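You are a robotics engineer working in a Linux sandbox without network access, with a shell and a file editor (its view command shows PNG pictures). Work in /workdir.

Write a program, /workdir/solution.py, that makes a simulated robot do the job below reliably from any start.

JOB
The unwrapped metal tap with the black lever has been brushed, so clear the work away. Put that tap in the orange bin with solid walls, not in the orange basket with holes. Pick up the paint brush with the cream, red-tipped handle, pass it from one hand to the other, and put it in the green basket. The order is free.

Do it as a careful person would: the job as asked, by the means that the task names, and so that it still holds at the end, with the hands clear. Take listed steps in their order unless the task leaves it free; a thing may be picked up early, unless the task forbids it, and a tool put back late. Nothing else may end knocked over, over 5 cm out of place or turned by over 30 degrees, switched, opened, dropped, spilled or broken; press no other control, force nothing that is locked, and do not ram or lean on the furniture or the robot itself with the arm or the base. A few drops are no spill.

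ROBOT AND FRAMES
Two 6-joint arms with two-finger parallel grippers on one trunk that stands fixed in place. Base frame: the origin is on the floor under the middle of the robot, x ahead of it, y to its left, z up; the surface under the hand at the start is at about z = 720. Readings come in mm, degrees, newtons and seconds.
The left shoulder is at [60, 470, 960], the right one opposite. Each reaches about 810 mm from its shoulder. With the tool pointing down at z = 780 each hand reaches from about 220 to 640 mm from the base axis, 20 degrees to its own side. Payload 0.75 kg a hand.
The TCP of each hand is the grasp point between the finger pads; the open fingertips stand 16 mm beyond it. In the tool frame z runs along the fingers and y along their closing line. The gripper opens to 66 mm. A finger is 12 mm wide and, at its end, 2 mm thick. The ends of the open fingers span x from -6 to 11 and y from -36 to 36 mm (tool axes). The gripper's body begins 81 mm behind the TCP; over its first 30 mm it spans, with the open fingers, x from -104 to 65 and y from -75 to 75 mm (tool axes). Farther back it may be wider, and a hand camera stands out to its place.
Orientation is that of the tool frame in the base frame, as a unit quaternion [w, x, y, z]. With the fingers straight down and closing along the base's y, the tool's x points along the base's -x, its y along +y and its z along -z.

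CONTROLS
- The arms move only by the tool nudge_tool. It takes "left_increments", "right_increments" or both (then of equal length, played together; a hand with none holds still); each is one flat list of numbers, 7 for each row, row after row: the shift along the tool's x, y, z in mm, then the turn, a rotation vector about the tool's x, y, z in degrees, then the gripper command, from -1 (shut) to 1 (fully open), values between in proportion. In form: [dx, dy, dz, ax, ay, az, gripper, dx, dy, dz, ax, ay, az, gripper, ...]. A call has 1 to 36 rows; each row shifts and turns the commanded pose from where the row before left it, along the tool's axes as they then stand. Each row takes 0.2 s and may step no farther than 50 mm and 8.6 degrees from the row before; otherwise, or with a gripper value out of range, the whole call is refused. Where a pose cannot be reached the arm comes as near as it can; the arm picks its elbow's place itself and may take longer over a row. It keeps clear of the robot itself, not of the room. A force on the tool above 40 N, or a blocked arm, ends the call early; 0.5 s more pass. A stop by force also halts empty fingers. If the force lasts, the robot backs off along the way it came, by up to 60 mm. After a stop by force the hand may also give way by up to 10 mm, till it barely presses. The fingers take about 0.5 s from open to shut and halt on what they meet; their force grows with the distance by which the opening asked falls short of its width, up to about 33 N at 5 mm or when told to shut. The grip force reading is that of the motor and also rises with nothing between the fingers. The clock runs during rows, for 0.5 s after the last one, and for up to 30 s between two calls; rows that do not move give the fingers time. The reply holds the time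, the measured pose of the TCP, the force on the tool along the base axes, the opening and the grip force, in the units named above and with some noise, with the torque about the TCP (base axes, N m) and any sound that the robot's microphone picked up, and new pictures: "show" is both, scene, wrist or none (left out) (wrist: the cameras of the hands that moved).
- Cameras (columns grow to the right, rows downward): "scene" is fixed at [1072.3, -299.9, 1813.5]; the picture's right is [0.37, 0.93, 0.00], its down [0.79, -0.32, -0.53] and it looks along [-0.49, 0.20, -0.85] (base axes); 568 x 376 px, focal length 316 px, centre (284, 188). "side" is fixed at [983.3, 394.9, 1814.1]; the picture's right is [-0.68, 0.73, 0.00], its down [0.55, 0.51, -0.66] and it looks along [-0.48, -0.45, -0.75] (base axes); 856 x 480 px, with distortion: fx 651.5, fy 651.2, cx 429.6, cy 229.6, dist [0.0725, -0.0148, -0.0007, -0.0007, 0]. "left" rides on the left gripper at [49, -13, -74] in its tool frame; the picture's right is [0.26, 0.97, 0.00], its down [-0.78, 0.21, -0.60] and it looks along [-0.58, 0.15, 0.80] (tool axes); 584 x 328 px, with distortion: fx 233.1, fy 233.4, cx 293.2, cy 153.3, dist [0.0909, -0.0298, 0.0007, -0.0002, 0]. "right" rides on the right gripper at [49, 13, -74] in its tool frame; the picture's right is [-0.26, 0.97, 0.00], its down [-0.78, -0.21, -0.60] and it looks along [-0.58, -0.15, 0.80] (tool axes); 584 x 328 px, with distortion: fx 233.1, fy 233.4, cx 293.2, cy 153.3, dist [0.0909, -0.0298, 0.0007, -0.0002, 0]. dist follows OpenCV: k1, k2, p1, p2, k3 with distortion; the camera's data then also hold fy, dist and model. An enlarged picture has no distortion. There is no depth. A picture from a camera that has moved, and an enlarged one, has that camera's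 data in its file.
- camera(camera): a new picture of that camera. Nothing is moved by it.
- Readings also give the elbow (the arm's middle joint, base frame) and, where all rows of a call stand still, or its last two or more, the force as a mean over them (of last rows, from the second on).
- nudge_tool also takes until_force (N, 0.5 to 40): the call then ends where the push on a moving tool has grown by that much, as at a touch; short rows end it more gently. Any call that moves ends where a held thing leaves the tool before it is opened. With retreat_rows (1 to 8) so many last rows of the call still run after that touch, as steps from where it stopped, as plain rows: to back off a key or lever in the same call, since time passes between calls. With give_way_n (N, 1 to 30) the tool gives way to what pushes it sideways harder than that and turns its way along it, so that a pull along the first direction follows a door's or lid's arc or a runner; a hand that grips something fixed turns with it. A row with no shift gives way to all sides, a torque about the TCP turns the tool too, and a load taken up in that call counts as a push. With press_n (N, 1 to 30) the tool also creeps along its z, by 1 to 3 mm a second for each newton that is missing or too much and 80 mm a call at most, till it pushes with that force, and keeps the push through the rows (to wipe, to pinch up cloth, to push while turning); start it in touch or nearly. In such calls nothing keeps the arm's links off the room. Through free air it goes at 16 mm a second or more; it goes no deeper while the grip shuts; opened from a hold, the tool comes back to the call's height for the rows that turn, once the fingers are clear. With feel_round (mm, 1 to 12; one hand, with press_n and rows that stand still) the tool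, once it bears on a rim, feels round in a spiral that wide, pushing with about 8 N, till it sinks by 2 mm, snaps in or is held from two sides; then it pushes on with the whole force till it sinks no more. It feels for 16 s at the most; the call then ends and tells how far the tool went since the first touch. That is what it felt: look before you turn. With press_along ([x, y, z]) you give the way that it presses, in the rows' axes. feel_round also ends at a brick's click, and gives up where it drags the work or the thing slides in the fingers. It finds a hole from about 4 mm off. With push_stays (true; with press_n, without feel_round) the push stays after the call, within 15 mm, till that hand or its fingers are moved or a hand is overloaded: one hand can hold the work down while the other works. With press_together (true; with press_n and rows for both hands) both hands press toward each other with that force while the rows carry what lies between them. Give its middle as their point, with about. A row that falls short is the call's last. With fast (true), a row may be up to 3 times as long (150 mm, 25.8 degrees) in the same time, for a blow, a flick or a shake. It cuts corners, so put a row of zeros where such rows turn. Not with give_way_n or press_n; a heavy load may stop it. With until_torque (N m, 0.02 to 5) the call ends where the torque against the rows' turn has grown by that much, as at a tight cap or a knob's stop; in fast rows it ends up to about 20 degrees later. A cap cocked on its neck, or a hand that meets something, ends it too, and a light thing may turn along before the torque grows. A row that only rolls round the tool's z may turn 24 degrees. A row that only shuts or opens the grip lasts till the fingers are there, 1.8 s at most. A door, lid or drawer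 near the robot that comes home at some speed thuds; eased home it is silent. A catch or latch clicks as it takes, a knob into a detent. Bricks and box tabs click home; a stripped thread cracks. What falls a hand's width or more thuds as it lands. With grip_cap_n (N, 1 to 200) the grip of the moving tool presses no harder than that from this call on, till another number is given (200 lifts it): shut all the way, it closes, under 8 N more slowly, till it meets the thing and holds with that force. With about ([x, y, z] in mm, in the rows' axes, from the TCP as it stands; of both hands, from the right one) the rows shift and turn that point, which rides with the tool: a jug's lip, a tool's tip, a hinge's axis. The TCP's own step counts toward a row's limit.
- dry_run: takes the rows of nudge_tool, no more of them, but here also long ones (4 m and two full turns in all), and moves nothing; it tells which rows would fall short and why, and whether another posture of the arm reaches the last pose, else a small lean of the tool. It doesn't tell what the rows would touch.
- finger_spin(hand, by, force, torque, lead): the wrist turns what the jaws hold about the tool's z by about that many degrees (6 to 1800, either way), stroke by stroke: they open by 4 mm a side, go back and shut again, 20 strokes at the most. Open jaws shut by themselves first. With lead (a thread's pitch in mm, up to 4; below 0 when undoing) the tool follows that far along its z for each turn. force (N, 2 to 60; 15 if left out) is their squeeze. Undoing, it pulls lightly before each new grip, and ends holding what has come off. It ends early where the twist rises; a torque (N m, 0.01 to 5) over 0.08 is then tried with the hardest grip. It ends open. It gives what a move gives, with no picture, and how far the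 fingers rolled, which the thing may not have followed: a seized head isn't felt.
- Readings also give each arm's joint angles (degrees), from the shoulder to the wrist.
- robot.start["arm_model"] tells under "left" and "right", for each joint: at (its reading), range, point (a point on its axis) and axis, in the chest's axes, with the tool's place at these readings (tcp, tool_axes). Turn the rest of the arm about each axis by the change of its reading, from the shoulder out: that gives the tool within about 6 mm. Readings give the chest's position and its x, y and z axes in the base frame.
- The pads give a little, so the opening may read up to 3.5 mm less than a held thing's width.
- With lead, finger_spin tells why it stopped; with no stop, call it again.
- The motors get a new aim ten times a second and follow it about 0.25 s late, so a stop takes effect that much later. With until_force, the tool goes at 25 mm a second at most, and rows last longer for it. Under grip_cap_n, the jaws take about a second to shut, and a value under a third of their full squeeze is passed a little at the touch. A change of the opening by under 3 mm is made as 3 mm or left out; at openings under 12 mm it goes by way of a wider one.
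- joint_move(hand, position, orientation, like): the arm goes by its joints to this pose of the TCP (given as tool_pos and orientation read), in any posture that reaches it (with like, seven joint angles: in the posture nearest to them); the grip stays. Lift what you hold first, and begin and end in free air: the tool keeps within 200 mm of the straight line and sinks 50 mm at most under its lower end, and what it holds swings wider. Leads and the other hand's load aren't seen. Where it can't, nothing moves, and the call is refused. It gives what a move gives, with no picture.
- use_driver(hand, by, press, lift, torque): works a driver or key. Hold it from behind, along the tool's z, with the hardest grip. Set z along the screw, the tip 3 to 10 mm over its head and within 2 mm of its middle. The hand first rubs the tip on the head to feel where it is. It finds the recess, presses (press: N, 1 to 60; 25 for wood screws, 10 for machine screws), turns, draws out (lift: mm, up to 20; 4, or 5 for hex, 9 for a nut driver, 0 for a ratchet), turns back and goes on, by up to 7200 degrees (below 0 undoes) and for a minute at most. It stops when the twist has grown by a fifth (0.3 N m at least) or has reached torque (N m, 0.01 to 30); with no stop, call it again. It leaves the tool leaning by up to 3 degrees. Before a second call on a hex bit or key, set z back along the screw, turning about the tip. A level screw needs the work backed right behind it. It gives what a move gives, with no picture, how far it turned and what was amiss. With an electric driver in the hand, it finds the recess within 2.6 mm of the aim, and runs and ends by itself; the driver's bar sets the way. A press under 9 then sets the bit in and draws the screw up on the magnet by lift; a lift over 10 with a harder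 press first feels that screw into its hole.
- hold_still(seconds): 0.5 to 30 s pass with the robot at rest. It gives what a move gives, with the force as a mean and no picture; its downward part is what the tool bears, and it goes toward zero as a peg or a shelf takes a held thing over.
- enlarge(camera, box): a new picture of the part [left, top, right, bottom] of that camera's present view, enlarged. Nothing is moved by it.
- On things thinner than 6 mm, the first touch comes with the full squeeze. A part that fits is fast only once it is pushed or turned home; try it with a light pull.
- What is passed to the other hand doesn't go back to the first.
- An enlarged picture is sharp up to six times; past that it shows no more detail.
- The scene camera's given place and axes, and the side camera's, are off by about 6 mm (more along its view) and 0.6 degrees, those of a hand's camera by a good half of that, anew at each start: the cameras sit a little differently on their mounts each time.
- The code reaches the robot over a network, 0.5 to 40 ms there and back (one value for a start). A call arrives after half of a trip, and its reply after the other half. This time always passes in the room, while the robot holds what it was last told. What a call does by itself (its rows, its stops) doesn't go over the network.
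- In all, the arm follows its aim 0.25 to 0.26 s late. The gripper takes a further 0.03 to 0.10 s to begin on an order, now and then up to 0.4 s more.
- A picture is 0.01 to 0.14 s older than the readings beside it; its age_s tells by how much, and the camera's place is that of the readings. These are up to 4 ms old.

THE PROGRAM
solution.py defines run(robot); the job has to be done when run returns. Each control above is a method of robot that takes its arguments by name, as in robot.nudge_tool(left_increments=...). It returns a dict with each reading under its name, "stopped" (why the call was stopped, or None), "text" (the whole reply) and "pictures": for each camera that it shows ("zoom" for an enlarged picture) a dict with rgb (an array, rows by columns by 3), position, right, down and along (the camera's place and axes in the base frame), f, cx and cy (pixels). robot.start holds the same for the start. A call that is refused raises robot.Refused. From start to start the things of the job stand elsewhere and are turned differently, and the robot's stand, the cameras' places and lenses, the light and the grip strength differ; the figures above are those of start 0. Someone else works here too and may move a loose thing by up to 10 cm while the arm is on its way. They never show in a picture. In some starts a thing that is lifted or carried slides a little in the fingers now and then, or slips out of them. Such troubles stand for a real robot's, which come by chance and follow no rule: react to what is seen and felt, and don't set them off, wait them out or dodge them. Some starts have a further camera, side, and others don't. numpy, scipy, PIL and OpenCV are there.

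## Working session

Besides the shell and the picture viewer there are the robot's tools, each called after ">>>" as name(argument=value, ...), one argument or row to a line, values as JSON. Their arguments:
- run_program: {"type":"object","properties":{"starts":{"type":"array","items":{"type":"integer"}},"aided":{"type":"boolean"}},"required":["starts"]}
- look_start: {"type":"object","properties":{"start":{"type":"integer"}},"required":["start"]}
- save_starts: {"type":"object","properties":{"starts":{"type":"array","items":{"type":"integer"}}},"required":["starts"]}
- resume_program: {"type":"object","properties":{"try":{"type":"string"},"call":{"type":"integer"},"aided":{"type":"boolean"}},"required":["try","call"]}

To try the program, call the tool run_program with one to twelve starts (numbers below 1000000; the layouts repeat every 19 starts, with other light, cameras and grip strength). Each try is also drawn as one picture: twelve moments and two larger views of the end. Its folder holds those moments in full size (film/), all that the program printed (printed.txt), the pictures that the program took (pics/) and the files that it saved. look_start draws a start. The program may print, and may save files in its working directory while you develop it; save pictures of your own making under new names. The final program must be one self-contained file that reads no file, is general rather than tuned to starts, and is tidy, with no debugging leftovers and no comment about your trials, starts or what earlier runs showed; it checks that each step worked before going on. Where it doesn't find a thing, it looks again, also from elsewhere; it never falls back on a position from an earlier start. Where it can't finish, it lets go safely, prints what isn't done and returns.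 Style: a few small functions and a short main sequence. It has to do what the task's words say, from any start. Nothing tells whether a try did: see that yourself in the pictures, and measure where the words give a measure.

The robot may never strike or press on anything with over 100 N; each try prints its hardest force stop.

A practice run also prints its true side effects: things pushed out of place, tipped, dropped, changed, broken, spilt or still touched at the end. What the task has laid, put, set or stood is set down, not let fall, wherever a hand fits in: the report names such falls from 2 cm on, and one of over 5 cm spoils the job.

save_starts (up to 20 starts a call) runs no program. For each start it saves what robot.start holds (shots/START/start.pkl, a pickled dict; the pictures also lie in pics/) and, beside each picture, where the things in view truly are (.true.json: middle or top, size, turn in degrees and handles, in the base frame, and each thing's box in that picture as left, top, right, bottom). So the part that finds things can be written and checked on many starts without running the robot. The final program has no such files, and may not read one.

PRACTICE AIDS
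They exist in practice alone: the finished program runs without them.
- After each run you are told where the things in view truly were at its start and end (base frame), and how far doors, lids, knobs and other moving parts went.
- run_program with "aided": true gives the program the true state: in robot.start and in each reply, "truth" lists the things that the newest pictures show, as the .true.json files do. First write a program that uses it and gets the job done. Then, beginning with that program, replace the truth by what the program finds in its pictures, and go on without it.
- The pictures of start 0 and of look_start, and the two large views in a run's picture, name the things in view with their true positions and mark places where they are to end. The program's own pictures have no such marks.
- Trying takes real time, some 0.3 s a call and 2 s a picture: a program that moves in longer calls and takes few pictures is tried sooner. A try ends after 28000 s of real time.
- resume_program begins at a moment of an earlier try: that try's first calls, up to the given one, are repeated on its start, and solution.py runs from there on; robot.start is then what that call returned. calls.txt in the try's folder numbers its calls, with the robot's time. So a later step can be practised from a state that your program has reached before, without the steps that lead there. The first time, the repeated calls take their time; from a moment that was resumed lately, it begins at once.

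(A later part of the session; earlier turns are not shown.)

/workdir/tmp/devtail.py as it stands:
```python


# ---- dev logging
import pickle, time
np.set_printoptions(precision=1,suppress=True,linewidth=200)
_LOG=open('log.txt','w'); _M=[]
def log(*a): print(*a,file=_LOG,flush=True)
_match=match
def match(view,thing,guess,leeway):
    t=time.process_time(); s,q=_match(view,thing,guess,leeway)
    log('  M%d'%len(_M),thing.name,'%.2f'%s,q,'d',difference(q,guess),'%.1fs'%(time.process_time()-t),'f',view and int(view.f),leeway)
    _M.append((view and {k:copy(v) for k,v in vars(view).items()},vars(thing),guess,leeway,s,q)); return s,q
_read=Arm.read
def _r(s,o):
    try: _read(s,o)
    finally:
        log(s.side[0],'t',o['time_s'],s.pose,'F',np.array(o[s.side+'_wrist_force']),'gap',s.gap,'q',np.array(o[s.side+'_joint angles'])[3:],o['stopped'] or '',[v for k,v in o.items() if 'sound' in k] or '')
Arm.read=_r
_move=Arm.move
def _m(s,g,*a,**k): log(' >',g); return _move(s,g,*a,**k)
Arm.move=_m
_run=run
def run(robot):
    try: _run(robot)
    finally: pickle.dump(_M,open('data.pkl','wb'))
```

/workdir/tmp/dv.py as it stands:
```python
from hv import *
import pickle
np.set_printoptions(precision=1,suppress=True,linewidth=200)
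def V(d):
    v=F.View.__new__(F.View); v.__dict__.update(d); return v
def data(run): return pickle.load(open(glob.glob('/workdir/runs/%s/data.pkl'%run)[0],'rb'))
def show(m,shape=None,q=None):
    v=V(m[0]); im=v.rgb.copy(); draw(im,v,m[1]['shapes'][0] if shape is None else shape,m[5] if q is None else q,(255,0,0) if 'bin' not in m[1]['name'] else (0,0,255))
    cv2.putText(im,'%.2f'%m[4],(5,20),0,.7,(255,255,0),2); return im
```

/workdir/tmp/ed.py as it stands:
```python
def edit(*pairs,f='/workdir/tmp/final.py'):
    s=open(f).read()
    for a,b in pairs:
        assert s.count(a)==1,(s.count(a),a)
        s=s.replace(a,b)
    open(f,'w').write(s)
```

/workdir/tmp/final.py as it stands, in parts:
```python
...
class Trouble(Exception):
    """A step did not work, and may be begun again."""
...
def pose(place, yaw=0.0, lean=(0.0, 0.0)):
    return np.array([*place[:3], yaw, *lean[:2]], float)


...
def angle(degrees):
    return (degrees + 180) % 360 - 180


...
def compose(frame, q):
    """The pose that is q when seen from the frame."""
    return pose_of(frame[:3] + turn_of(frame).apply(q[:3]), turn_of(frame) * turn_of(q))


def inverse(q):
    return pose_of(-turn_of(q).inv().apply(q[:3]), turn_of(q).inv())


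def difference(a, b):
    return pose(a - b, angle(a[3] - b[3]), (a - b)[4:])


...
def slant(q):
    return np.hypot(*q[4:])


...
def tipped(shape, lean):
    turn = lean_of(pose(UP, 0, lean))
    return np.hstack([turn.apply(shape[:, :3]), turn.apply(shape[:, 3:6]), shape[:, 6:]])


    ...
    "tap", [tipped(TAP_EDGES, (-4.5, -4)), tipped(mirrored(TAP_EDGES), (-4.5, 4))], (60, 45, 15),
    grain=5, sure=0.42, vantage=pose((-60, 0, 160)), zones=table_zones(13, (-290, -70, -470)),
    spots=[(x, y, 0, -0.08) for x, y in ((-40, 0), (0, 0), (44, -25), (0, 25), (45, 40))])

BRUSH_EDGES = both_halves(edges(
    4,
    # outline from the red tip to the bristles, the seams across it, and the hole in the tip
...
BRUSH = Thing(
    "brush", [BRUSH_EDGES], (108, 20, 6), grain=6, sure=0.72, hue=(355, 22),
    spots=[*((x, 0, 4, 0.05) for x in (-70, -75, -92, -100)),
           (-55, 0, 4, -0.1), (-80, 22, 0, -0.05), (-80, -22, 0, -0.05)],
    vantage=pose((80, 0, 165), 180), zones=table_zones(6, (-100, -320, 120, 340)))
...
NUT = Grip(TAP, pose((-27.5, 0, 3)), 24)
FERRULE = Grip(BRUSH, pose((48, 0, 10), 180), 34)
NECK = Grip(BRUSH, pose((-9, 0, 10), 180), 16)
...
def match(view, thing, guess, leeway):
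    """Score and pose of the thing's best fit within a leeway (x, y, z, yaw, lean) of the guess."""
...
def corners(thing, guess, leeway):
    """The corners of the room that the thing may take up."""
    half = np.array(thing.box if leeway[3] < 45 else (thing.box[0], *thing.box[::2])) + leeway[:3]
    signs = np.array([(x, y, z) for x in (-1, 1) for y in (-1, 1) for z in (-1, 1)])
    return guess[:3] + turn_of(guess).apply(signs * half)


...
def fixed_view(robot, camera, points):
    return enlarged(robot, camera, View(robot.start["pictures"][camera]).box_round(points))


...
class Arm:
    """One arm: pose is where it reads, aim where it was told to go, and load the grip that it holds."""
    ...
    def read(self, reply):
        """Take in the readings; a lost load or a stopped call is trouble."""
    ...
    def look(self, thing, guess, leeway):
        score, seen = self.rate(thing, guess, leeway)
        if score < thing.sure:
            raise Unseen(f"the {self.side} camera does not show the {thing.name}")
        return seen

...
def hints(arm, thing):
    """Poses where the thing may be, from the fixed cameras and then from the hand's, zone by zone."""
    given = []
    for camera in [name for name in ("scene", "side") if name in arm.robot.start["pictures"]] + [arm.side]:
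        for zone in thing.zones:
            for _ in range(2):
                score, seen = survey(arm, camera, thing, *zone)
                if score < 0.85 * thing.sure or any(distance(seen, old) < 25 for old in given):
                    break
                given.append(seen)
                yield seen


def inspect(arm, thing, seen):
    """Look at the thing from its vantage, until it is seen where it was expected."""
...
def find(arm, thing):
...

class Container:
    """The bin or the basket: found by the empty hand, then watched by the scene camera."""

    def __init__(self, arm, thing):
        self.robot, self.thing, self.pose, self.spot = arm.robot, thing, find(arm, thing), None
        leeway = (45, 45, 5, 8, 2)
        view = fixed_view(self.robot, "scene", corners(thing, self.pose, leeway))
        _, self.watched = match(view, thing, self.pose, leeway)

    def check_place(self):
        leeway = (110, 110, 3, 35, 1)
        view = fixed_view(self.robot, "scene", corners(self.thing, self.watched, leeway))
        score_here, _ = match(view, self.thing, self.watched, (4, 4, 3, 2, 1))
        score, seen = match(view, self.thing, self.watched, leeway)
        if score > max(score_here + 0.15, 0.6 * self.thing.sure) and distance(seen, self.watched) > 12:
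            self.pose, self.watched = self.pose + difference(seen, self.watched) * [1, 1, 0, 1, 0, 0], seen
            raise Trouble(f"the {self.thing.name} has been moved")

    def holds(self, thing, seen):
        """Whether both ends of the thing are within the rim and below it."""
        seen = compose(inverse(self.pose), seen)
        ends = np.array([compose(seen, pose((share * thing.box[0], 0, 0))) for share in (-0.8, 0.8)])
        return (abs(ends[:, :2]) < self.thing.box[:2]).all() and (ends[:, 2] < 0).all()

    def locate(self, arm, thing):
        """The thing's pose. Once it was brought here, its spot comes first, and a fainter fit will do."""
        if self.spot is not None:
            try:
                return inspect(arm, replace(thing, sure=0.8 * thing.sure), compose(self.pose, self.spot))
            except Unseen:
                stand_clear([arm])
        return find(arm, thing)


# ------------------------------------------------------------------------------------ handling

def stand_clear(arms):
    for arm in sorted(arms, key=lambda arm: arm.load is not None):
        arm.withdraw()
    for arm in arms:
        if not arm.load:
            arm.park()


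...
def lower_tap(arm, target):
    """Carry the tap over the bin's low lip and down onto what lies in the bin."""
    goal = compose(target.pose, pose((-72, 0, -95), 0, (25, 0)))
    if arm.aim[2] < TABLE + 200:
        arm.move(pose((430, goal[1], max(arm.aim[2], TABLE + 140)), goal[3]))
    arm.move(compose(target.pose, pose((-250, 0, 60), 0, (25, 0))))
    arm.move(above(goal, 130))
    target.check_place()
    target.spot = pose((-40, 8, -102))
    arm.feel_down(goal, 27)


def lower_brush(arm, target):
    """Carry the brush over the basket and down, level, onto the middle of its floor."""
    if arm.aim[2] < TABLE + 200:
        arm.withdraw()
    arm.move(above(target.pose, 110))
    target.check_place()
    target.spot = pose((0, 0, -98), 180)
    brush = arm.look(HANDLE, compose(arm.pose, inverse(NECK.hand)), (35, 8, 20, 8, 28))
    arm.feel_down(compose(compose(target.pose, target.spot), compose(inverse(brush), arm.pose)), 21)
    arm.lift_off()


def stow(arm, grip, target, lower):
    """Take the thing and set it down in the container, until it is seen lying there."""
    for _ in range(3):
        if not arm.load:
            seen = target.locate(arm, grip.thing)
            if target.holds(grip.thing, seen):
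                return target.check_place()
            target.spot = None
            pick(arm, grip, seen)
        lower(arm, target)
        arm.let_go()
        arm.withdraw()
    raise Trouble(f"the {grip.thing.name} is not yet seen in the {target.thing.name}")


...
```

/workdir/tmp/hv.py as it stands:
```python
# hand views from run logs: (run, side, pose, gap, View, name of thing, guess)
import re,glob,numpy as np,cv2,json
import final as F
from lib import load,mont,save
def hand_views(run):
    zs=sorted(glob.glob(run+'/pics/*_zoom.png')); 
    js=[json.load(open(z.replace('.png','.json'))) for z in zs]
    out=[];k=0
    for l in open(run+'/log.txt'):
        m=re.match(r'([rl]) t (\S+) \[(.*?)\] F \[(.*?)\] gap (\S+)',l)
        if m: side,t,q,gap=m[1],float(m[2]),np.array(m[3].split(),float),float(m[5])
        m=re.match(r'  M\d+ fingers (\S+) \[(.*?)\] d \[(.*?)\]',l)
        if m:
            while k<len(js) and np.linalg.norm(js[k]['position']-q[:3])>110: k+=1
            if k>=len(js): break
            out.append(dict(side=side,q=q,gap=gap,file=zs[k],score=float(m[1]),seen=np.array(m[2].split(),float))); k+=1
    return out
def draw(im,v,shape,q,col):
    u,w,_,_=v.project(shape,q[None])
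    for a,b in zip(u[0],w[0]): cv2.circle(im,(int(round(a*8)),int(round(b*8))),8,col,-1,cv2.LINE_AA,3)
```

```bash
cd /workdir/tmp; python3 - <<'E'
from ed import edit
s=open('final.py').read()
old=s[s.index('class Container:'):s.index('# ------------------------------------------------------------------------------------ handling')]
edit((old,'''class Container:
    """The bin or the basket: found by the empty hand, then watched by the scene camera."""

    def __init__(self, arm, thing):
        self.robot, self.thing, self.pose = arm.robot, thing, find(arm, thing)
        self.content = None     # what was brought here, and its pose seen from the container
        leeway = (45, 45, 5, 8, 2)
        view = fixed_view(self.robot, "scene", corners(thing, self.pose, leeway))
        self.score, self.watched = match(view, thing, self.pose, leeway)
        if self.score > 0.7 * thing.sure:
            wrist_error = pose(arm.pose, angle(self.watched[3] - self.pose[3]))
            self.pose[:2] = compose(wrist_error, self.pose - pose(arm.pose))[:2]

    def check_place(self):
        """If the container has left its place, follow it and begin the step again."""
        leeway = (110, 110, 3, 35, 1)
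        view = fixed_view(self.robot, "scene", corners(self.thing, self.watched, leeway))
        score_here, _ = match(view, self.thing, self.watched, (8, 8, 3, 2, 1))
        if score_here > 0.7 * self.score:
            return
        score, seen = match(view, self.thing, self.watched, leeway)
        if score > max(score_here + 0.15, 0.65 * self.score):
            self.pose, self.watched = self.pose + difference(seen, self.watched) * [1, 1, 0, 1, 0, 0], seen
            raise Trouble(f"the {self.thing.name} has been moved")

    def holds(self, thing, seen):
        """Whether both ends of the thing are within the rim and below it."""
        seen = compose(inverse(self.pose), seen)
        ends = np.array([compose(seen, pose((share * thing.box[0], 0, 0))) for share in (-0.8, 0.8)])
        return (abs(ends[:, :2]) < self.thing.box[:2]).all() and (ends[:, 2] < 0).all()

    def locate(self, arm, thing):
        """The thing's pose; once it has been brought here, this is the first place to look."""
        if self.content:
            try:
                return inspect(arm, self.content[0], compose(self.pose, self.content[1]))
            except Unseen:
                stand_clear([arm])
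        return find(arm, thing)


'''),
('''    for camera in [name for name in ("scene", "side") if name in arm.robot.start["pictures"]] + [arm.side]:
        for zone in thing.zones:
''','''    cameras = [name for name in ("scene", "side", arm.side) if name in arm.robot.start["pictures"]]
    for zone in thing.zones:
        for camera in cameras:
'''),
('from the fixed cameras and then from the hand\'s, zone by zone.','zone by zone, from the fixed cameras and then from the hand\'s.'),
('grain=5, sure=0.42,','grain=5, sure=0.44,'),
('''(0, 25), (45, 40))])
''','''(0, 25), (45, 40))])
TAP_ON_STOCK = replace(
    TAP, shapes=[tipped(shape, (0, roll)) for shape in TAP.shapes for roll in (-32, 0, 32)], sure=0.34)
'''),
('pose((-72, 0, -95), 0, (25, 0))','pose((-72, 4, -95), 0, (25, 0))'),
('    target.spot = pose((-40, 8, -102))\n','    target.content = TAP_ON_STOCK, pose((-44, 0, -104))\n'),
('''    target.spot = pose((0, 0, -98), 180)
''','''    spot = pose((6, 0, -98), 180)
    target.content = BRUSH, spot
'''),
('compose(target.pose, target.spot)','compose(target.pose, spot)'),
('target.spot = None','target.content = None'))
E
cat > dev_inj.py <<'E'

# dev only: open the fingers behind the program's back at one stage
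_STAGES=STAGES
_run2=run
class _Wrap:
    def __init__(s,r):
        s.r=r; s.stage=_STAGES[int(abs(r.start['pictures']['scene']['position'][0])*10)%len(_STAGES)]; s.done=False; print('INJECT',s.stage)
    def __getattr__(s,n): return getattr(s.r,n)
_follow=Arm.follow
def _f(a,way):
    w=a.robot
    if a.load and not w.done:
        test={'tap_lift':lambda q:a.load is NUT and q[2]>800,'tap_high':lambda q:a.load is NUT and q[2]>900,'tap_sack':lambda q:a.load is NUT and q[0]>545,
              'tap_bin':lambda q:a.load is NUT and q[0]>670,
              'br_lift':lambda q:a.load is FERRULE and q[2]>840,'br_up':lambda q:a.load is FERRULE and slant(q)>80,
              'br_after':lambda q:a.load is NECK and q[2]>950,'br_mid':lambda q:a.load is NECK and slant(q)<50,'br_over':lambda q:a.load is NECK and slant(q)<5}[w.stage]
        k=next((i for i,q in enumerate(way) if i and test(q)),None)
        if k:
            _follow(a,way[:k+1]); w.done=True; log('INJECT',w.stage)
            w.r.nudge_tool(**{a.side+'_increments':[0,0,0,0,0,0,2*(a.gap+12)/66-1]*5})
            return _follow(a,[way[k]]*3+list(way[k:k+30]))
    return _follow(a,way)
Arm.follow=_f
def run(robot): _run2(_Wrap(robot))
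E
(cat final.py devtail.py; sed "s/=STAGES/=['tap_lift','tap_high','tap_sack','br_lift','br_up','br_after','br_mid']/" dev_inj.py) > ../solution.py; python3 -c "import final"
```

```text
(no output)
```

>>> run_program(
  starts=[76,77,78,79,80,81,82,83],
)

```text
start 76: the program ran to its end; ended at 395 s after 283 calls; force stops 0; side effects: brush on the floor; picture: runs/012_start76/film.png
truly, at the start (base frame, mm): black-lever tap middle [446.0, -266.0, 733.0], turned 125.0 degrees; parts bin middle [773.0, -334.0, 887.0], turned -93.0 degrees; paint brush middle [377.0, -82.0, 726.0], turned -171.0 degrees; plastic basket middle [348.0, 247.0, 769.0], turned 179.0 degrees; black-lever tap handle middle [401.0, -276.0, 729.0], turned to 0.0 degrees (shut 0.0, open 90.0)
truly, at the end (base frame, mm): black-lever tap middle [738.0, -331.0, 852.0], turned 2.0 degrees; parts bin middle [773.0, -334.0, 887.0], turned -93.0 degrees; paint brush middle [236.0, 451.0, 6.0], turned 83.0 degrees; plastic basket middle [351.0, 277.0, 769.0], turned -180.0 degrees; ball valve middle [388.0, -460.0, 738.0], turned -90.0 degrees; ball valve handle middle [418.0, -460.0, 730.0], turned to 0.0 degrees (shut 0.0, open 90.0); hinge leaf middle [680.0, -311.0, 841.0], turned to -0.0 degrees (shut 0.0, open 175.0); small bag of hinges middle [697.0, -324.0, 833.0]; tap flange middle [696.0, -364.0, 826.0], turned -89.0 degrees; butt hinge middle [702.0, -313.0, 840.0], turned -95.0 degrees
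truly, parts that move: black-lever tap handle turns from 0 (shut) to 90 (open) degrees: 0 at the start, 0 to 0 on the way, 0 at the end; ball valve handle turns from 0 (shut) to 90 (open) degrees: 0 at the start, 0 to 0 on the way, 0 at the end; hinge leaf turns from 0 (shut) to 175 (open) degrees: -0 at the start, -0 to -0 on the way, -0 at the end; long-lever tap handle turns from 0 (shut) to 90 (open) degrees: 0 at the start, 0 to 0.1 on the way, 0.1 at the end; hinge leaf turns from 0 (shut) to 175 (open) degrees: -0 at the start, -0 to -0 on the way, -0 at the end; hinge leaf turns from 0 (shut) to 175 (open) degrees: 0 at the start, 0 to 0 on the way, 0 at the end; valve box lid turns from 0 (shut) to 170 (open) degrees: -0 at the start, -0 to -0 on the way, -0 at the end
INJECT br_up
Trouble: the brush has left the right hand
NOT DONE: the brush is passed over and in the green basket (the brush is nowhere to be seen within reach)

start 77: the program ran to its end; ended at 197 s after 150 calls; force stops 0; side effects: none; picture: runs/012_start77/film.png
truly, at the start (base frame, mm): black-lever tap middle [433.0, -318.0, 733.0], turned -179.0 degrees; parts bin middle [773.0, -335.0, 887.0], turned -93.0 degrees; paint brush middle [423.0, -153.0, 726.0], turned 169.0 degrees; plastic basket middle [365.0, 330.0, 769.0], turned 2.0 degrees
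truly, at the end (base frame, mm): black-lever tap middle [732.0, -321.0, 844.0], turned -3.0 degrees; parts bin middle [773.0, -335.0, 887.0], turned -93.0 degrees; paint brush middle [366.0, 325.0, 729.0], turned 90.0 degrees; plastic basket middle [364.0, 330.0, 769.0], turned 2.0 degrees; ball valve middle [388.0, -460.0, 738.0], turned -90.0 degrees; ball valve handle middle [418.0, -460.0, 730.0], turned to 0.0 degrees (shut 0.0, open 90.0); hinge leaf middle [680.0, -314.0, 839.0], turned to -0.0 degrees (shut 0.0, open 175.0); small bag of hinges middle [697.0, -325.0, 834.0]; butt hinge middle [701.0, -315.0, 840.0], turned -93.0 degrees
truly, parts that move: black-lever tap handle turns from 0 (shut) to 90 (open) degrees: 0 at the start, 0 to 4.6 on the way, 4.6 at the end; ball valve handle turns from 0 (shut) to 90 (open) degrees: 0 at the start, 0 to 0 on the way, 0 at the end; hinge leaf turns from 0 (shut) to 175 (open) degrees: -0 at the start, -0 to -0 on the way, -0 at the end; hinge leaf turns from 0 (shut) to 175 (open) degrees: -0 at the start, -0 to -0 on the way, -0 at the end; hinge leaf turns from 0 (shut) to 175 (open) degrees: 0 at the start, 0 to 0 on the way, 0 at the end; long-lever tap handle turns from 0 (shut) to 90 (open) degrees: 0 at the start, 0 to 0.2 on the way, 0.2 at the end; hinge leaf turns from 0 (shut) to 175 (open) degrees: -0 at the start, -0 to -0 on the way, -0 at the end; hinge leaf turns from 0 (shut) to 175 (open) degrees: -0 at the start, -0 to -0 on the way, -0 at the end
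INJECT tap_high
Trouble: the tap has left the right hand

start 78: the program ran to its end; ended at 332 s after 230 calls; force stops 0; side effects: none; picture: runs/012_start78/film.png
truly, at the start (base frame, mm): black-lever tap middle [369.0, -329.0, 733.0], turned 128.0 degrees; parts bin middle [773.0, -335.0, 887.0], turned -93.0 degrees; paint brush middle [418.0, -178.0, 726.0], turned -171.0 degrees; plastic basket middle [376.0, 228.0, 769.0], turned -170.0 degrees; black-lever tap handle middle [324.0, -342.0, 729.0], turned to 0.0 degrees (shut 0.0, open 90.0)
truly, at the end (base frame, mm): black-lever tap middle [739.0, -326.0, 853.0], turned -5.0 degrees; parts bin middle [773.0, -335.0, 887.0], turned -93.0 degrees; paint brush middle [374.0, 226.0, 729.0], turned 99.0 degrees; plastic basket middle [376.0, 228.0, 769.0], turned -169.0 degrees; ball valve middle [388.0, -460.0, 738.0], turned -90.0 degrees; ball valve handle middle [418.0, -460.0, 730.0], turned to 0.0 degrees (shut 0.0, open 90.0); hinge leaf middle [681.0, -314.0, 838.0], turned to -0.0 degrees (shut 0.0, open 175.0); tap flange middle [695.0, -365.0, 826.0], turned -89.0 degrees; small bag of hinges middle [698.0, -325.0, 833.0]; butt hinge middle [702.0, -315.0, 840.0], turned -94.0 degrees; butt hinge middle [703.0, -315.0, 836.0], turned -93.0 degrees; butt hinge middle [706.0, -315.0, 831.0], turned -93.0 degrees
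truly, parts that move: black-lever tap handle turns from 0 (shut) to 90 (open) degrees: 0 at the start, 0 to 0 on the way, 0 at the end; ball valve handle turns from 0 (shut) to 90 (open) degrees: 0 at the start, 0 to 0 on the way, 0 at the end; hinge leaf turns from 0 (shut) to 175 (open) degrees: -0 at the start, -0 to -0 on the way, -0 at the end; hinge leaf turns from 0 (shut) to 175 (open) degrees: -0 at the start, -0 to -0 on the way, -0 at the end; hinge leaf turns from 0 (shut) to 175 (open) degrees: 0 at the start, 0 to 0 on the way, 0 at the end; valve box lid turns from 0 (shut) to 170 (open) degrees: -0 at the start, -0 to -0 on the way, -0 at the end; long-lever tap handle turns from 0 (shut) to 90 (open) degrees: 0 at the start, 0 to 0.1 on the way, 0.1 at the end; hinge leaf turns from 0 (shut) to 175 (open) degrees: -0 at the start, -0 to -0 on the way, -0 at the end
INJECT br_after
Trouble: the brush has left the left hand

start 79: the program ran to its end; ended at 169 s after 123 calls; force stops 0; side effects: none; picture: runs/012_start79/film.png
truly, at the start (base frame, mm): black-lever tap middle [467.0, -320.0, 733.0], turned -153.0 degrees; parts bin middle [773.0, -385.0, 887.0], turned -93.0 degrees; paint brush middle [358.0, -146.0, 726.0], turned 44.0 degrees; plastic basket middle [354.0, 178.0, 769.0], turned 3.0 degrees
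truly, at the end (base frame, mm): black-lever tap middle [743.0, -376.0, 853.0], turned -3.0 degrees; parts bin middle [774.0, -385.0, 887.0], turned -93.0 degrees; paint brush middle [344.0, 147.0, 729.0], turned 61.0 degrees; plastic basket middle [354.0, 176.0, 769.0], turned 3.0 degrees; soap dish middle [673.0, -182.0, 863.0], turned -87.0 degrees; sleeved brass tap middle [706.0, -182.0, 896.0], turned 85.0 degrees; sleeved red-dot chrome tap middle [726.0, -184.0, 860.0], turned 93.0 degrees; sleeved round-knob tap middle [734.0, -161.0, 934.0], turned -20.0 degrees; sleeved lime-handled tap middle [708.0, -251.0, 887.0], turned 178.0 degrees; sleeved yellow-handled tap middle [773.0, -180.0, 913.0], turned 67.0 degrees; sleeved blue-dot chrome tap middle [779.0, -187.0, 877.0], turned -89.0 degrees; valve box lid middle [781.0, -192.0, 856.0], turned to -0.0 degrees (shut 0.0, open 170.0); valve box middle [784.0, -192.0, 839.0], turned -92.0 degrees; parts bin middle [775.0, -193.0, 887.0], turned -91.0 degrees; hinge leaf middle [681.0, -362.0, 839.0], turned to -0.0 degrees (shut 0.0, open 175.0); sleeved black-lever tap middle [790.0, -232.0, 936.0], turned 15.0 degrees
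truly, parts that move: black-lever tap handle turns from 0 (shut) to 90 (open) degrees: 0 at the start, 0 to 0 on the way, 0 at the end; ball valve handle turns from 0 (shut) to 90 (open) degrees: 0 at the start, 0 to 0 on the way, 0 at the end; hinge leaf turns from 0 (shut) to 175 (open) degrees: -0 at the start, -0 to -0 on the way, -0 at the end; long-lever tap handle turns from 0 (shut) to 90 (open) degrees: 0 at the start, 0 to 0.1 on the way, 0.1 at the end; valve box lid turns from 0 (shut) to 170 (open) degrees: -0 at the start, -0 to -0 on the way, -0 at the end
INJECT br_mid
Trouble: the brush has left the left hand
Trouble: the place is beyond the left arm's reach
Trouble: the place is beyond the left arm's reach
Trouble: the place is beyond the left arm's reach
Trouble: the place is beyond the left arm's reach
Trouble: the place is beyond the left arm's reach
Trouble: the place is beyond the left arm's reach
Trouble: the place is beyond the left arm's reach
NOT DONE: the brush is passed over and in the green basket (it went wrong each time)
Trouble: the place is beyond the left arm's reach
Trouble: the place is beyond the left arm's reach
Trouble: the place is beyond the left arm's reach
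Trouble: the place is beyond the left arm's reach
Trouble: the place is beyond the left arm's reach
Trouble: the place is beyond the left arm's reach
Trouble: the place is beyond the left arm's reach
Trouble: the place is beyond the left arm's reach
NOT DONE: the hands are empty and clear (it went wrong each time)

start 80: the program ran to its end; ended at 198 s after 159 calls; force stops 0; side effects: none; picture: runs/012_start80/film.png
truly, at the start (base frame, mm): black-lever tap middle [458.0, -342.0, 733.0], turned -140.0 degrees; parts bin middle [773.0, -384.0, 887.0], turned -93.0 degrees; paint brush middle [427.0, -79.0, 726.0], turned 151.0 degrees; plastic basket middle [381.0, 336.0, 769.0], turned 176.0 degrees
truly, at the end (base frame, mm): black-lever tap middle [738.0, -378.0, 853.0], turned -1.0 degrees; parts bin middle [775.0, -385.0, 887.0], turned -93.0 degrees; paint brush middle [378.0, 318.0, 729.0], turned 81.0 degrees; plastic basket middle [380.0, 331.0, 769.0], turned 176.0 degrees; ball valve middle [388.0, -510.0, 738.0], turned -90.0 degrees; ball valve handle middle [418.0, -510.0, 730.0], turned to 0.0 degrees (shut 0.0, open 90.0); hinge leaf middle [682.0, -364.0, 838.0], turned to -0.0 degrees (shut 0.0, open 175.0); butt hinge middle [703.0, -365.0, 841.0], turned -93.0 degrees; small bag of hinges middle [698.0, -376.0, 834.0]; sleeved lime-handled tap middle [708.0, -251.0, 887.0], turned 178.0 degrees; tap flange middle [697.0, -415.0, 826.0], turned -85.0 degrees; soap dish middle [673.0, -183.0, 863.0], turned -87.0 degrees
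truly, parts that move: black-lever tap handle turns from 0 (shut) to 90 (open) degrees: 0 at the start, 0 to 3.4 on the way, 3.3 at the end; ball valve handle turns from 0 (shut) to 90 (open) degrees: 0 at the start, 0 to 0 on the way, 0 at the end; hinge leaf turns from 0 (shut) to 175 (open) degrees: -0 at the start, -0 to -0 on the way, -0 at the end; long-lever tap handle turns from 0 (shut) to 90 (open) degrees: 0 at the start, 0 to 0.1 on the way, 0 at the end; hinge leaf turns from 0 (shut) to 175 (open) degrees: -0 at the start, -0 to -0 on the way, -0 at the end; hinge leaf turns from 0 (shut) to 175 (open) degrees: 0 at the start, 0 to 0 on the way, 0 at the end; valve box lid turns from 0 (shut) to 170 (open) degrees: -0 at the start, -0 to -0 on the way, -0 at the end
INJECT tap_lift
Trouble: the tap has left the right hand

start 81: the program ran to its end; ended at 219 s after 158 calls; force stops 0; side effects: none; picture: runs/012_start81/film.png
truly, at the start (base frame, mm): black-lever tap middle [372.0, -316.0, 733.0], turned 16.0 degrees; parts bin middle [773.0, -335.0, 887.0], turned -93.0 degrees; paint brush middle [419.0, -28.0, 726.0], turned 60.0 degrees; plastic basket middle [391.0, 373.0, 769.0], turned -166.0 degrees; black-lever tap handle middle [377.0, -270.0, 729.0], turned to 0.0 degrees (shut 0.0, open 90.0)
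truly, at the end (base frame, mm): black-lever tap middle [741.0, -329.0, 852.0], turned 1.0 degrees; parts bin middle [774.0, -335.0, 887.0], turned -93.0 degrees; paint brush middle [407.0, -190.0, 726.0], turned 101.0 degrees; plastic basket middle [391.0, 373.0, 769.0], turned -166.0 degrees; ball valve middle [388.0, -460.0, 738.0], turned -90.0 degrees; ball valve handle middle [418.0, -460.0, 730.0], turned to 0.0 degrees (shut 0.0, open 90.0); hinge leaf middle [681.0, -310.0, 840.0], turned to -0.0 degrees (shut 0.0, open 175.0); small bag of hinges middle [697.0, -324.0, 833.0]; butt hinge middle [702.0, -312.0, 840.0], turned -95.0 degrees; tap flange middle [700.0, -362.0, 825.0], turned -88.0 degrees
truly, parts that move: black-lever tap handle turns from 0 (shut) to 90 (open) degrees: 0 at the start, 0 to 0 on the way, 0 at the end; ball valve handle turns from 0 (shut) to 90 (open) degrees: 0 at the start, 0 to 0 on the way, 0 at the end; hinge leaf turns from 0 (shut) to 175 (open) degrees: -0 at the start, -0 to -0 on the way, -0 at the end; long-lever tap handle turns from 0 (shut) to 90 (open) degrees: 0 at the start, 0 to 0.2 on the way, 0.2 at the end; hinge leaf turns from 0 (shut) to 175 (open) degrees: -0 at the start, -0 to -0 on the way, -0 at the end; hinge leaf turns from 0 (shut) to 175 (open) degrees: -0 at the start, -0 to -0 on the way, -0 at the end; valve box lid turns from 0 (shut) to 170 (open) degrees: -0 at the start, -0 to -0 on the way, -0 at the end
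INJECT br_after
Trouble: the brush has left the left hand
Trouble: the place is beyond the left arm's reach
Trouble: the place is beyond the left arm's reach
Trouble: the place is beyond the left arm's reach
Trouble: the place is beyond the left arm's reach
Trouble: the place is beyond the left arm's reach
Trouble: the place is beyond the left arm's reach
Trouble: the place is beyond the left arm's reach
NOT DONE: the brush is passed over and in the green basket (it went wrong each time)

start 82: the program ran to its end; ended at 198 s after 161 calls; force stops 0; side effects: none; picture: runs/012_start82/film.png
truly, at the start (base frame, mm): black-lever tap middle [459.0, -223.0, 733.0], turned -41.0 degrees; parts bin middle [773.0, -334.0, 887.0], turned -93.0 degrees; paint brush middle [375.0, -78.0, 726.0], turned 30.0 degrees; plastic basket middle [400.0, 252.0, 769.0], turned -2.0 degrees
truly, at the end (base frame, mm): black-lever tap middle [738.0, -322.0, 853.0], turned -3.0 degrees; parts bin middle [774.0, -334.0, 887.0], turned -93.0 degrees; paint brush middle [399.0, 257.0, 729.0], turned 92.0 degrees; plastic basket middle [400.0, 252.0, 769.0], turned -2.0 degrees; ball valve middle [388.0, -460.0, 738.0], turned -90.0 degrees; ball valve handle middle [418.0, -460.0, 730.0], turned to 0.0 degrees (shut 0.0, open 90.0); hinge leaf middle [680.0, -314.0, 838.0], turned to -0.0 degrees (shut 0.0, open 175.0); tap flange middle [696.0, -365.0, 826.0], turned -88.0 degrees; small bag of hinges middle [697.0, -325.0, 833.0]; butt hinge middle [701.0, -315.0, 840.0], turned -94.0 degrees; butt hinge middle [702.0, -315.0, 836.0], turned -93.0 degrees; butt hinge middle [705.0, -315.0, 831.0], turned -93.0 degrees
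truly, parts that move: ball valve handle turns from 0 (shut) to 90 (open) degrees: 0 at the start, 0 to 0 on the way, 0 at the end; black-lever tap handle turns from 0 (shut) to 90 (open) degrees: 0 at the start, 0 to 0.8 on the way, 0.8 at the end; hinge leaf turns from 0 (shut) to 175 (open) degrees: -0 at the start, -0 to -0 on the way, -0 at the end; hinge leaf turns from 0 (shut) to 175 (open) degrees: -0 at the start, -0 to -0 on the way, -0 at the end; hinge leaf turns from 0 (shut) to 175 (open) degrees: 0 at the start, 0 to 0 on the way, 0 at the end; long-lever tap handle turns from 0 (shut) to 90 (open) degrees: 0 at the start, 0 to 0.1 on the way, 0.1 at the end; hinge leaf turns from 0 (shut) to 175 (open) degrees: -0 at the start, -0 to -0 on the way, -0 at the end; hinge leaf turns from 0 (shut) to 175 (open) degrees: 0.1 at the start, 0.1 to 0.1 on the way, 0.1 at the end
INJECT br_lift
Trouble: the brush has left the right hand

start 83: the program ran to its end; ended at 506 s after 315 calls; force stops 0; side effects: bare tap on the floor; bare tap was dropped, not set down; picture: runs/012_start83/film.png
truly, at the start (base frame, mm): black-lever tap middle [305.0, -299.0, 734.0], turned 90.0 degrees; parts bin middle [773.0, -335.0, 887.0], turned -93.0 degrees; paint brush middle [427.0, -209.0, 726.0], turned 73.0 degrees; plastic basket middle [390.0, 291.0, 769.0], turned -163.0 degrees; black-lever tap handle middle [262.0, -282.0, 729.0], turned to -0.0 degrees (shut 0.0, open 90.0); ball valve middle [388.0, -460.0, 738.0], turned -90.0 degrees
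truly, at the end (base frame, mm): black-lever tap middle [-296.0, 11.0, 13.0], turned 98.0 degrees; parts bin middle [773.0, -335.0, 887.0], turned -93.0 degrees; paint brush middle [388.0, 292.0, 729.0], turned 105.0 degrees; plastic basket middle [390.0, 291.0, 769.0], turned -163.0 degrees; ball valve middle [388.0, -460.0, 738.0], turned -90.0 degrees; ball valve handle middle [418.0, -460.0, 730.0], turned to 0.0 degrees (shut 0.0, open 90.0); hinge leaf middle [681.0, -314.0, 831.0], turned to -0.0 degrees (shut 0.0, open 175.0); butt hinge middle [697.0, -315.0, 845.0], turned -94.0 degrees; small bag of hinges middle [696.0, -325.0, 837.0]; tap flange middle [695.0, -366.0, 826.0], turned -90.0 degrees; butt hinge middle [700.0, -315.0, 838.0], turned -93.0 degrees; butt hinge middle [705.0, -315.0, 831.0], turned -93.0 degrees
truly, parts that move: black-lever tap handle turns from 0 (shut) to 90 (open) degrees: -0 at the start, -0 to -0 on the way, -0 at the end; ball valve handle turns from 0 (shut) to 90 (open) degrees: 0 at the start, 0 to 0 on the way, 0 at the end; hinge leaf turns from 0 (shut) to 175 (open) degrees: -0 at the start, -0 to -0 on the way, -0 at the end; long-lever tap handle turns from 0 (shut) to 90 (open) degrees: 0 at the start, 0 to 0 on the way, 0 at the end; hinge leaf turns from 0 (shut) to 175 (open) degrees: -0 at the start, -0 to -0 on the way, -0 at the end; hinge leaf turns from 0 (shut) to 175 (open) degrees: 0 at the start, 0 to 0 on the way, 0 at the end; hinge leaf turns from 0 (shut) to 175 (open) degrees: 2.2 at the start, 2.2 to 2.2 on the way, 2.2 at the end; valve box lid turns from 0 (shut) to 170 (open) degrees: -0 at the start, -0 to -0 on the way, -0 at the end
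INJECT tap_sack
Trouble: the tap has left the right hand
NOT DONE: the tap is in the orange bin (the tap is nowhere to be seen within reach)
```

```bash
cd /workdir; cp tmp/final.py solution.py; wc -l tmp/final.py; sed -n 1,260p tmp/final.py
```

```text
756 tmp/final.py
"""Clear the work away: the tap into the orange bin, the brush from hand to hand into the green basket.

Things are found by fitting models of their edges to pictures: roughly with the fixed cameras, then
exactly with the camera of the hand that goes to them. Lengths are in mm and angles in degrees.
"""
from copy import copy
from dataclasses import dataclass, replace

import cv2
import numpy as np
from scipy.spatial.transform import Rotation as Rot

TABLE = 720.0
OPEN = 66.0
BENT, STRETCHED = 560.0, 595.0      # shoulder to wrist; the force reading is poor in a stretched arm
UP = np.array([0.0, 0.0, 1.0])
FINGERS_DOWN = Rot.from_euler("y", 180, degrees=True)
RNG = np.random.default_rng(0)


class Trouble(Exception):
    """A step did not work, and may be begun again."""


class Unseen(Trouble):
    """A thing is not where it was looked for."""


class Stuck(Exception):
    """A part of the job cannot be done."""


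# ---------------------------------------------------------------------------------------- poses
# A pose is [x, y, z, yaw, lean x, lean y]. Without lean, a thing lies level and a hand points down
# with its camera looking ahead along the yaw; the lean swings the fingers toward x and y.

def pose(place, yaw=0.0, lean=(0.0, 0.0)):
    return np.array([*place[:3], yaw, *lean[:2]], float)


def heading(yaw):
    return np.array([np.cos(np.radians(yaw)), np.sin(np.radians(yaw)), 0.0])


def angle(degrees):
    return (degrees + 180) % 360 - 180


def lean_of(q):
    return Rot.from_rotvec(q[..., [5, 4, 3]] * [1, -1, 0], degrees=True)


def turn_of(q):
    return lean_of(q) * Rot.from_rotvec(q[..., 3:4] * UP, degrees=True)


def pose_of(place, turn):
    lean, _ = Rot.align_vectors(turn.apply(UP), UP)
    about_x, about_y, _ = lean.as_rotvec(degrees=True)
    return pose(place, (lean.inv() * turn).as_rotvec(degrees=True)[2], (-about_y, about_x))


def compose(frame, q):
    """The pose that is q when seen from the frame."""
    return pose_of(frame[:3] + turn_of(frame).apply(q[:3]), turn_of(frame) * turn_of(q))


def inverse(q):
    return pose_of(-turn_of(q).inv().apply(q[:3]), turn_of(q).inv())


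def difference(a, b):
    return pose(a - b, angle(a[3] - b[3]), (a - b)[4:])


def distance(a, b):
    return np.linalg.norm(a[:3] - b[:3])


def above(q, height):
    return q + pose(height * UP)


def level(q):
    return pose(q, q[3])


def slant(q):
    return np.hypot(*q[4:])


# ------------------------------------------------------------------- what the things look like

@dataclass
class Thing:
    name: str
    shapes: list            # its edges, once for each way that it can lie
    box: tuple              # half its length, width and height
    grain: float            # the step of the search for it
    sure: float             # the score from which a fit counts as the thing
    hue: tuple = (0, 999)   # its colour's hue, and how far that may be off
    spots: tuple = ()       # (x, y, z, weight): where that colour speaks for or against it
    vantage: tuple = ()     # the pose, seen from the thing, from which a hand sees it well
    zones: tuple = ()       # where to search: (middle, leeway, a hand's pose that overlooks it)


def edges(spacing, *lines):
    """Samples [point, direction, radius] along lines of (x, y, z) and tubes of (x, y, z, radius)."""
    rows = []
    for line in lines:
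        line = np.array([[*corner, 0][:4] for corner in line], float)
        for a, b in zip(line, line[1:]):
            count = max(1, round(distance(a, b) / spacing))
            for *point, radius in np.linspace(a, b, 2 * count + 1)[1::2]:
                rows += [[*point, *(b - a)[:3] / distance(a, b), side] for side in {radius, -radius}]
    return np.array(rows)


def arch(x, y, radius, yaw, corners=4):
    """The upper part of a ring round a tube that runs along the yaw."""
    return [(x, y, 0) + radius * (np.sin(a) * heading(yaw + 90) + np.cos(a) * UP)
            for a in np.radians(np.linspace(-60, 60, corners))]


def tipped(shape, lean):
    turn = lean_of(pose(UP, 0, lean))
    return np.hstack([turn.apply(shape[:, :3]), turn.apply(shape[:, 3:6]), shape[:, 6:]])


def mirrored(shape):
    return shape * [1, -1, 1, 1, -1, 1, 1]


def both_halves(shape):
    return np.vstack([shape, mirrored(shape)])


def table_zones(height, ys):
    """Strips of the table, first for a thing that lies flat, then for one that rests on something."""
    layers = (405, 0, (155, 125, 15, 180, 8)), (460, 50, (170, 125, 60, 180, 24))
    return [(pose((x, y, TABLE + height + rise)), leeway, pose((x - 115, y, TABLE + 270 + rise)))
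            for x, rise, leeway in layers for y in ys]


FINGER_EDGES = both_halves(edges(
    2,
    # outline and pocket of an open finger
    [(14.3, 35.5, 30), (2.6, 33, -14.5), (-7.4, 33, -14.5), (-19.9, 41.3, 30)],
    [(10, 37.3, 40), (-2.1, 34.2, 5.2), (-9.3, 37.4, 40)]))
FINGERS = Thing("fingers", [FINGER_EDGES], (12, 36, 14), grain=3, sure=0.7)

TAP_EDGES = edges(
    3,
    # thread and nut
    [(-48, 0, 0, 10.3), (-33, 0, 0, 10.3)], *(arch(x, 0, 10.3, 0) for x in (-48, -43, -38)),
    [(-33, 0, 0, 13.5), (-26, 0, 0, 13.5)], arch(-33, 0, 15, 0, 3), arch(-26, 0, 15, 0, 3),
    # body, spout and nozzle
    [(-24, 0, 0, 10.1), (-14, 0, 0, 10.1)], [(-14, -10, 0), (-3, -12.6, 0), (5, -12.6, 0), (14, -11, 0)],
    [(14, 0, 0, 11.1), (26, 0, 0, 7.4), (30, -1, 0, 7.4), (36.4, -6.6, 0, 7.4), (42.6, -22, 0, 7.4)],
    [(42.6, -22, 0, 9.4), (47, -35, 0, 7.5)], arch(42.6, -22, 9.4, -71), arch(47, -35, 7.5, -71),
    # stem, hub and lever
    [(0, 13, 0, 10.8), (0, 24, 0, 10.8)], arch(0, 20, 11.4, 90), arch(0, 24, 11.4, 90),
    [(0, 24, 0, 8.8), (0, 35, 0, 8.8)],
    *([(8, 34.4 + y, 5), (17.5, 35 + y, 5), (32, 40 + y, 5), (59, 40.6 + y, 5)] for y in (-3, 3)))
TAP = Thing(
    "tap", [tipped(TAP_EDGES, (-4.5, -4)), tipped(mirrored(TAP_EDGES), (-4.5, 4))], (60, 45, 15),
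    grain=5, sure=0.44, vantage=pose((-60, 0, 160)), zones=table_zones(13, (-290, -70, -470)),
    spots=[(x, y, 0, -0.08) for x, y in ((-40, 0), (0, 0), (44, -25), (0, 25), (45, 40))])
TAP_ON_STOCK = replace(
    TAP, shapes=[tipped(shape, (0, roll)) for shape in TAP.shapes for roll in (-32, 0, 32)], sure=0.34)

BRUSH_EDGES = both_halves(edges(
    4,
    # outline from the red tip to the bristles, the seams across it, and the hole in the tip
    [(-107, 0, 4), (-107, 2, 4), (-103.7, 6.3, 4), (-87.3, 10, 4), (-65.7, 11.3, 3), (-44.4, 10.9, 3),
     (-15, 7.8, 3), (6.7, 7.5, 3), (27.3, 17.5, 3), (65, 17.5, 4), (100, 20, 3)],
    *([(x, 0, 4.7), (x, y, 4.7)] for x, y in ((-65.7, 10), (6.7, 7), (35, 16), (65, 16))),
    [(-86.6, 0, 4.7), (-84.6, 3.5, 4.7), (-80.6, 3.5, 4.7), (-78.6, 0, 4.7)]))
BRUSH = Thing(
    "brush", [BRUSH_EDGES], (108, 20, 6), grain=6, sure=0.72, hue=(355, 22),
    spots=[*((x, 0, 4, 0.05) for x in (-70, -75, -92, -100)),
           (-55, 0, 4, -0.1), (-80, 22, 0, -0.05), (-80, -22, 0, -0.05)],
    vantage=pose((80, 0, 165), 180), zones=table_zones(6, (-100, -320, 120, 340)))
HANDLE = replace(BRUSH, shapes=[BRUSH_EDGES[BRUSH_EDGES[:, 0] < 36]])

BIN_EDGES = both_halves(edges(
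    8,
    # outer and inner rim, from the low lip at the front; the corners of the walls
    [(-135, 0, -58), (-135, 77, -58), (-65, 91, 0), (134, 90, 0), (134, 0, 0)],
    [(-65, 76, 0), (120, 76, 0), (120, 0, 0)],
    [(120, 76, 0), (116, 69, -135)], [(-135, 77, -58), (-103, 69, -135), (-103, 0, -135)]))
BIN = Thing(
    "orange bin", [BIN_EDGES], (135, 91, 60), grain=10, sure=1.25, hue=(22, 14),
    spots=[(x, y * side, z, 0.06) for side in (1, -1)
           for x, y, z in ((120, 40, -40), (0, 76, -40), (-80, 76, -50), (-125, 30, -80))],
    vantage=pose((-265, 0, 80), 0, (12, 0)),
    zones=[(pose((770, y, TABLE + 236)), (100, 110, 20, 30, 10), pose((480, y, TABLE + 330), 0, (12, 0)))
           for y in (-330, -480, -180)])

BASKET_EDGES = both_halves(edges(
    8,
    # rim and floor
    *([(a, b, z, radius) for a, b in ((-x, 0), (-x, y - 11), (11 - x, y), (x - 11, y), (x, y - 11), (x, 0))]
      for x, y, z, radius in ((142, 93, -4, 3.5), (122, 74, -96, 0)))))
BASKET = Thing(
    "green basket", [BASKET_EDGES], (147, 97, 40), grain=12, sure=1.05, hue=(148, 28),
    spots=[(x, y * side, 0, weight) for x in (-110, 0, 110) for side in (1, -1)
           for y, weight in ((50, 0.04), (92, 0.04), (104, -0.04))],
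    vantage=pose((-150, 0, 230)),
    zones=[(pose((400, y, TABLE + 99), -90), (130, 160, 20, 90, 10), pose((380, y + 170, TABLE + 380), -90))
           for y in (290, 430, 130)])


@dataclass
class Grip:
    thing: Thing
    hand: np.ndarray        # the hand's pose, seen from the thing
    width: float


NUT = Grip(TAP, pose((-27.5, 0, 3)), 24)
FERRULE = Grip(BRUSH, pose((48, 0, 10), 180), 34)
NECK = Grip(BRUSH, pose((-9, 0, 10), 180), 16)


# -------------------------------------------------------------------------------------- seeing

class View:
    """A picture with its camera."""

    def __init__(self, picture):
        self.rgb, self.f = np.asarray(picture["rgb"]), float(picture["f"])
        self.cx, self.cy = float(picture["cx"]) - 0.5, float(picture["cy"]) - 0.5
        self.eye = np.array(picture["position"], float)
        self.axes = np.array([picture[name] for name in ("right", "down", "along")], float)

    def seen_from(self, frame):
        view, back = copy(self), turn_of(frame).inv()
        view.eye, view.axes = back.apply(self.eye - frame[:3]), back.apply(self.axes)
        return view

    def box_round(self, points):
        """The part of the picture that holds these points, or None if they are out of view."""
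        x, y, z = self.axes @ (points - self.eye).T
        pixels = np.array([x, y]).T * self.f / np.maximum(z, 1)[:, None] + (self.cx, self.cy)
        pixels = np.clip(pixels, 0, self.rgb.shape[1::-1]).astype(int)
        return [*pixels.min(0).tolist(), *pixels.max(0).tolist()] if np.ptp(pixels, axis=0).min() > 20 else None

    def edge_field(self, blur):
        """For each pixel, how clear an edge is there, as a vector at twice the edge's angle."""
        smooth = cv2.GaussianBlur(np.log(self.rgb.astype(np.float32) + 20), (0, 0), blur)
        down, right = np.gradient(smooth * blur, axis=(0, 1))
        doubled = ((right + 1j * down) ** 2).mean(2)
        strength = np.sqrt(abs(doubled)) + 1e-9
        field = doubled / strength / (cv2.GaussianBlur(strength, (0, 0), 2 * blur) + 0.015)
        return np.dstack([field.real, field.imag]).astype(np.float32)

    def tint(self, hue, width):
        """For each pixel, how much it has this hue, from 0 to 1."""
        hsv = cv2.cvtColor(cv2.GaussianBlur(self.rgb.astype(np.float32) + 10, (0, 0), 1.5), cv2.COLOR_RGB2HSV)
```

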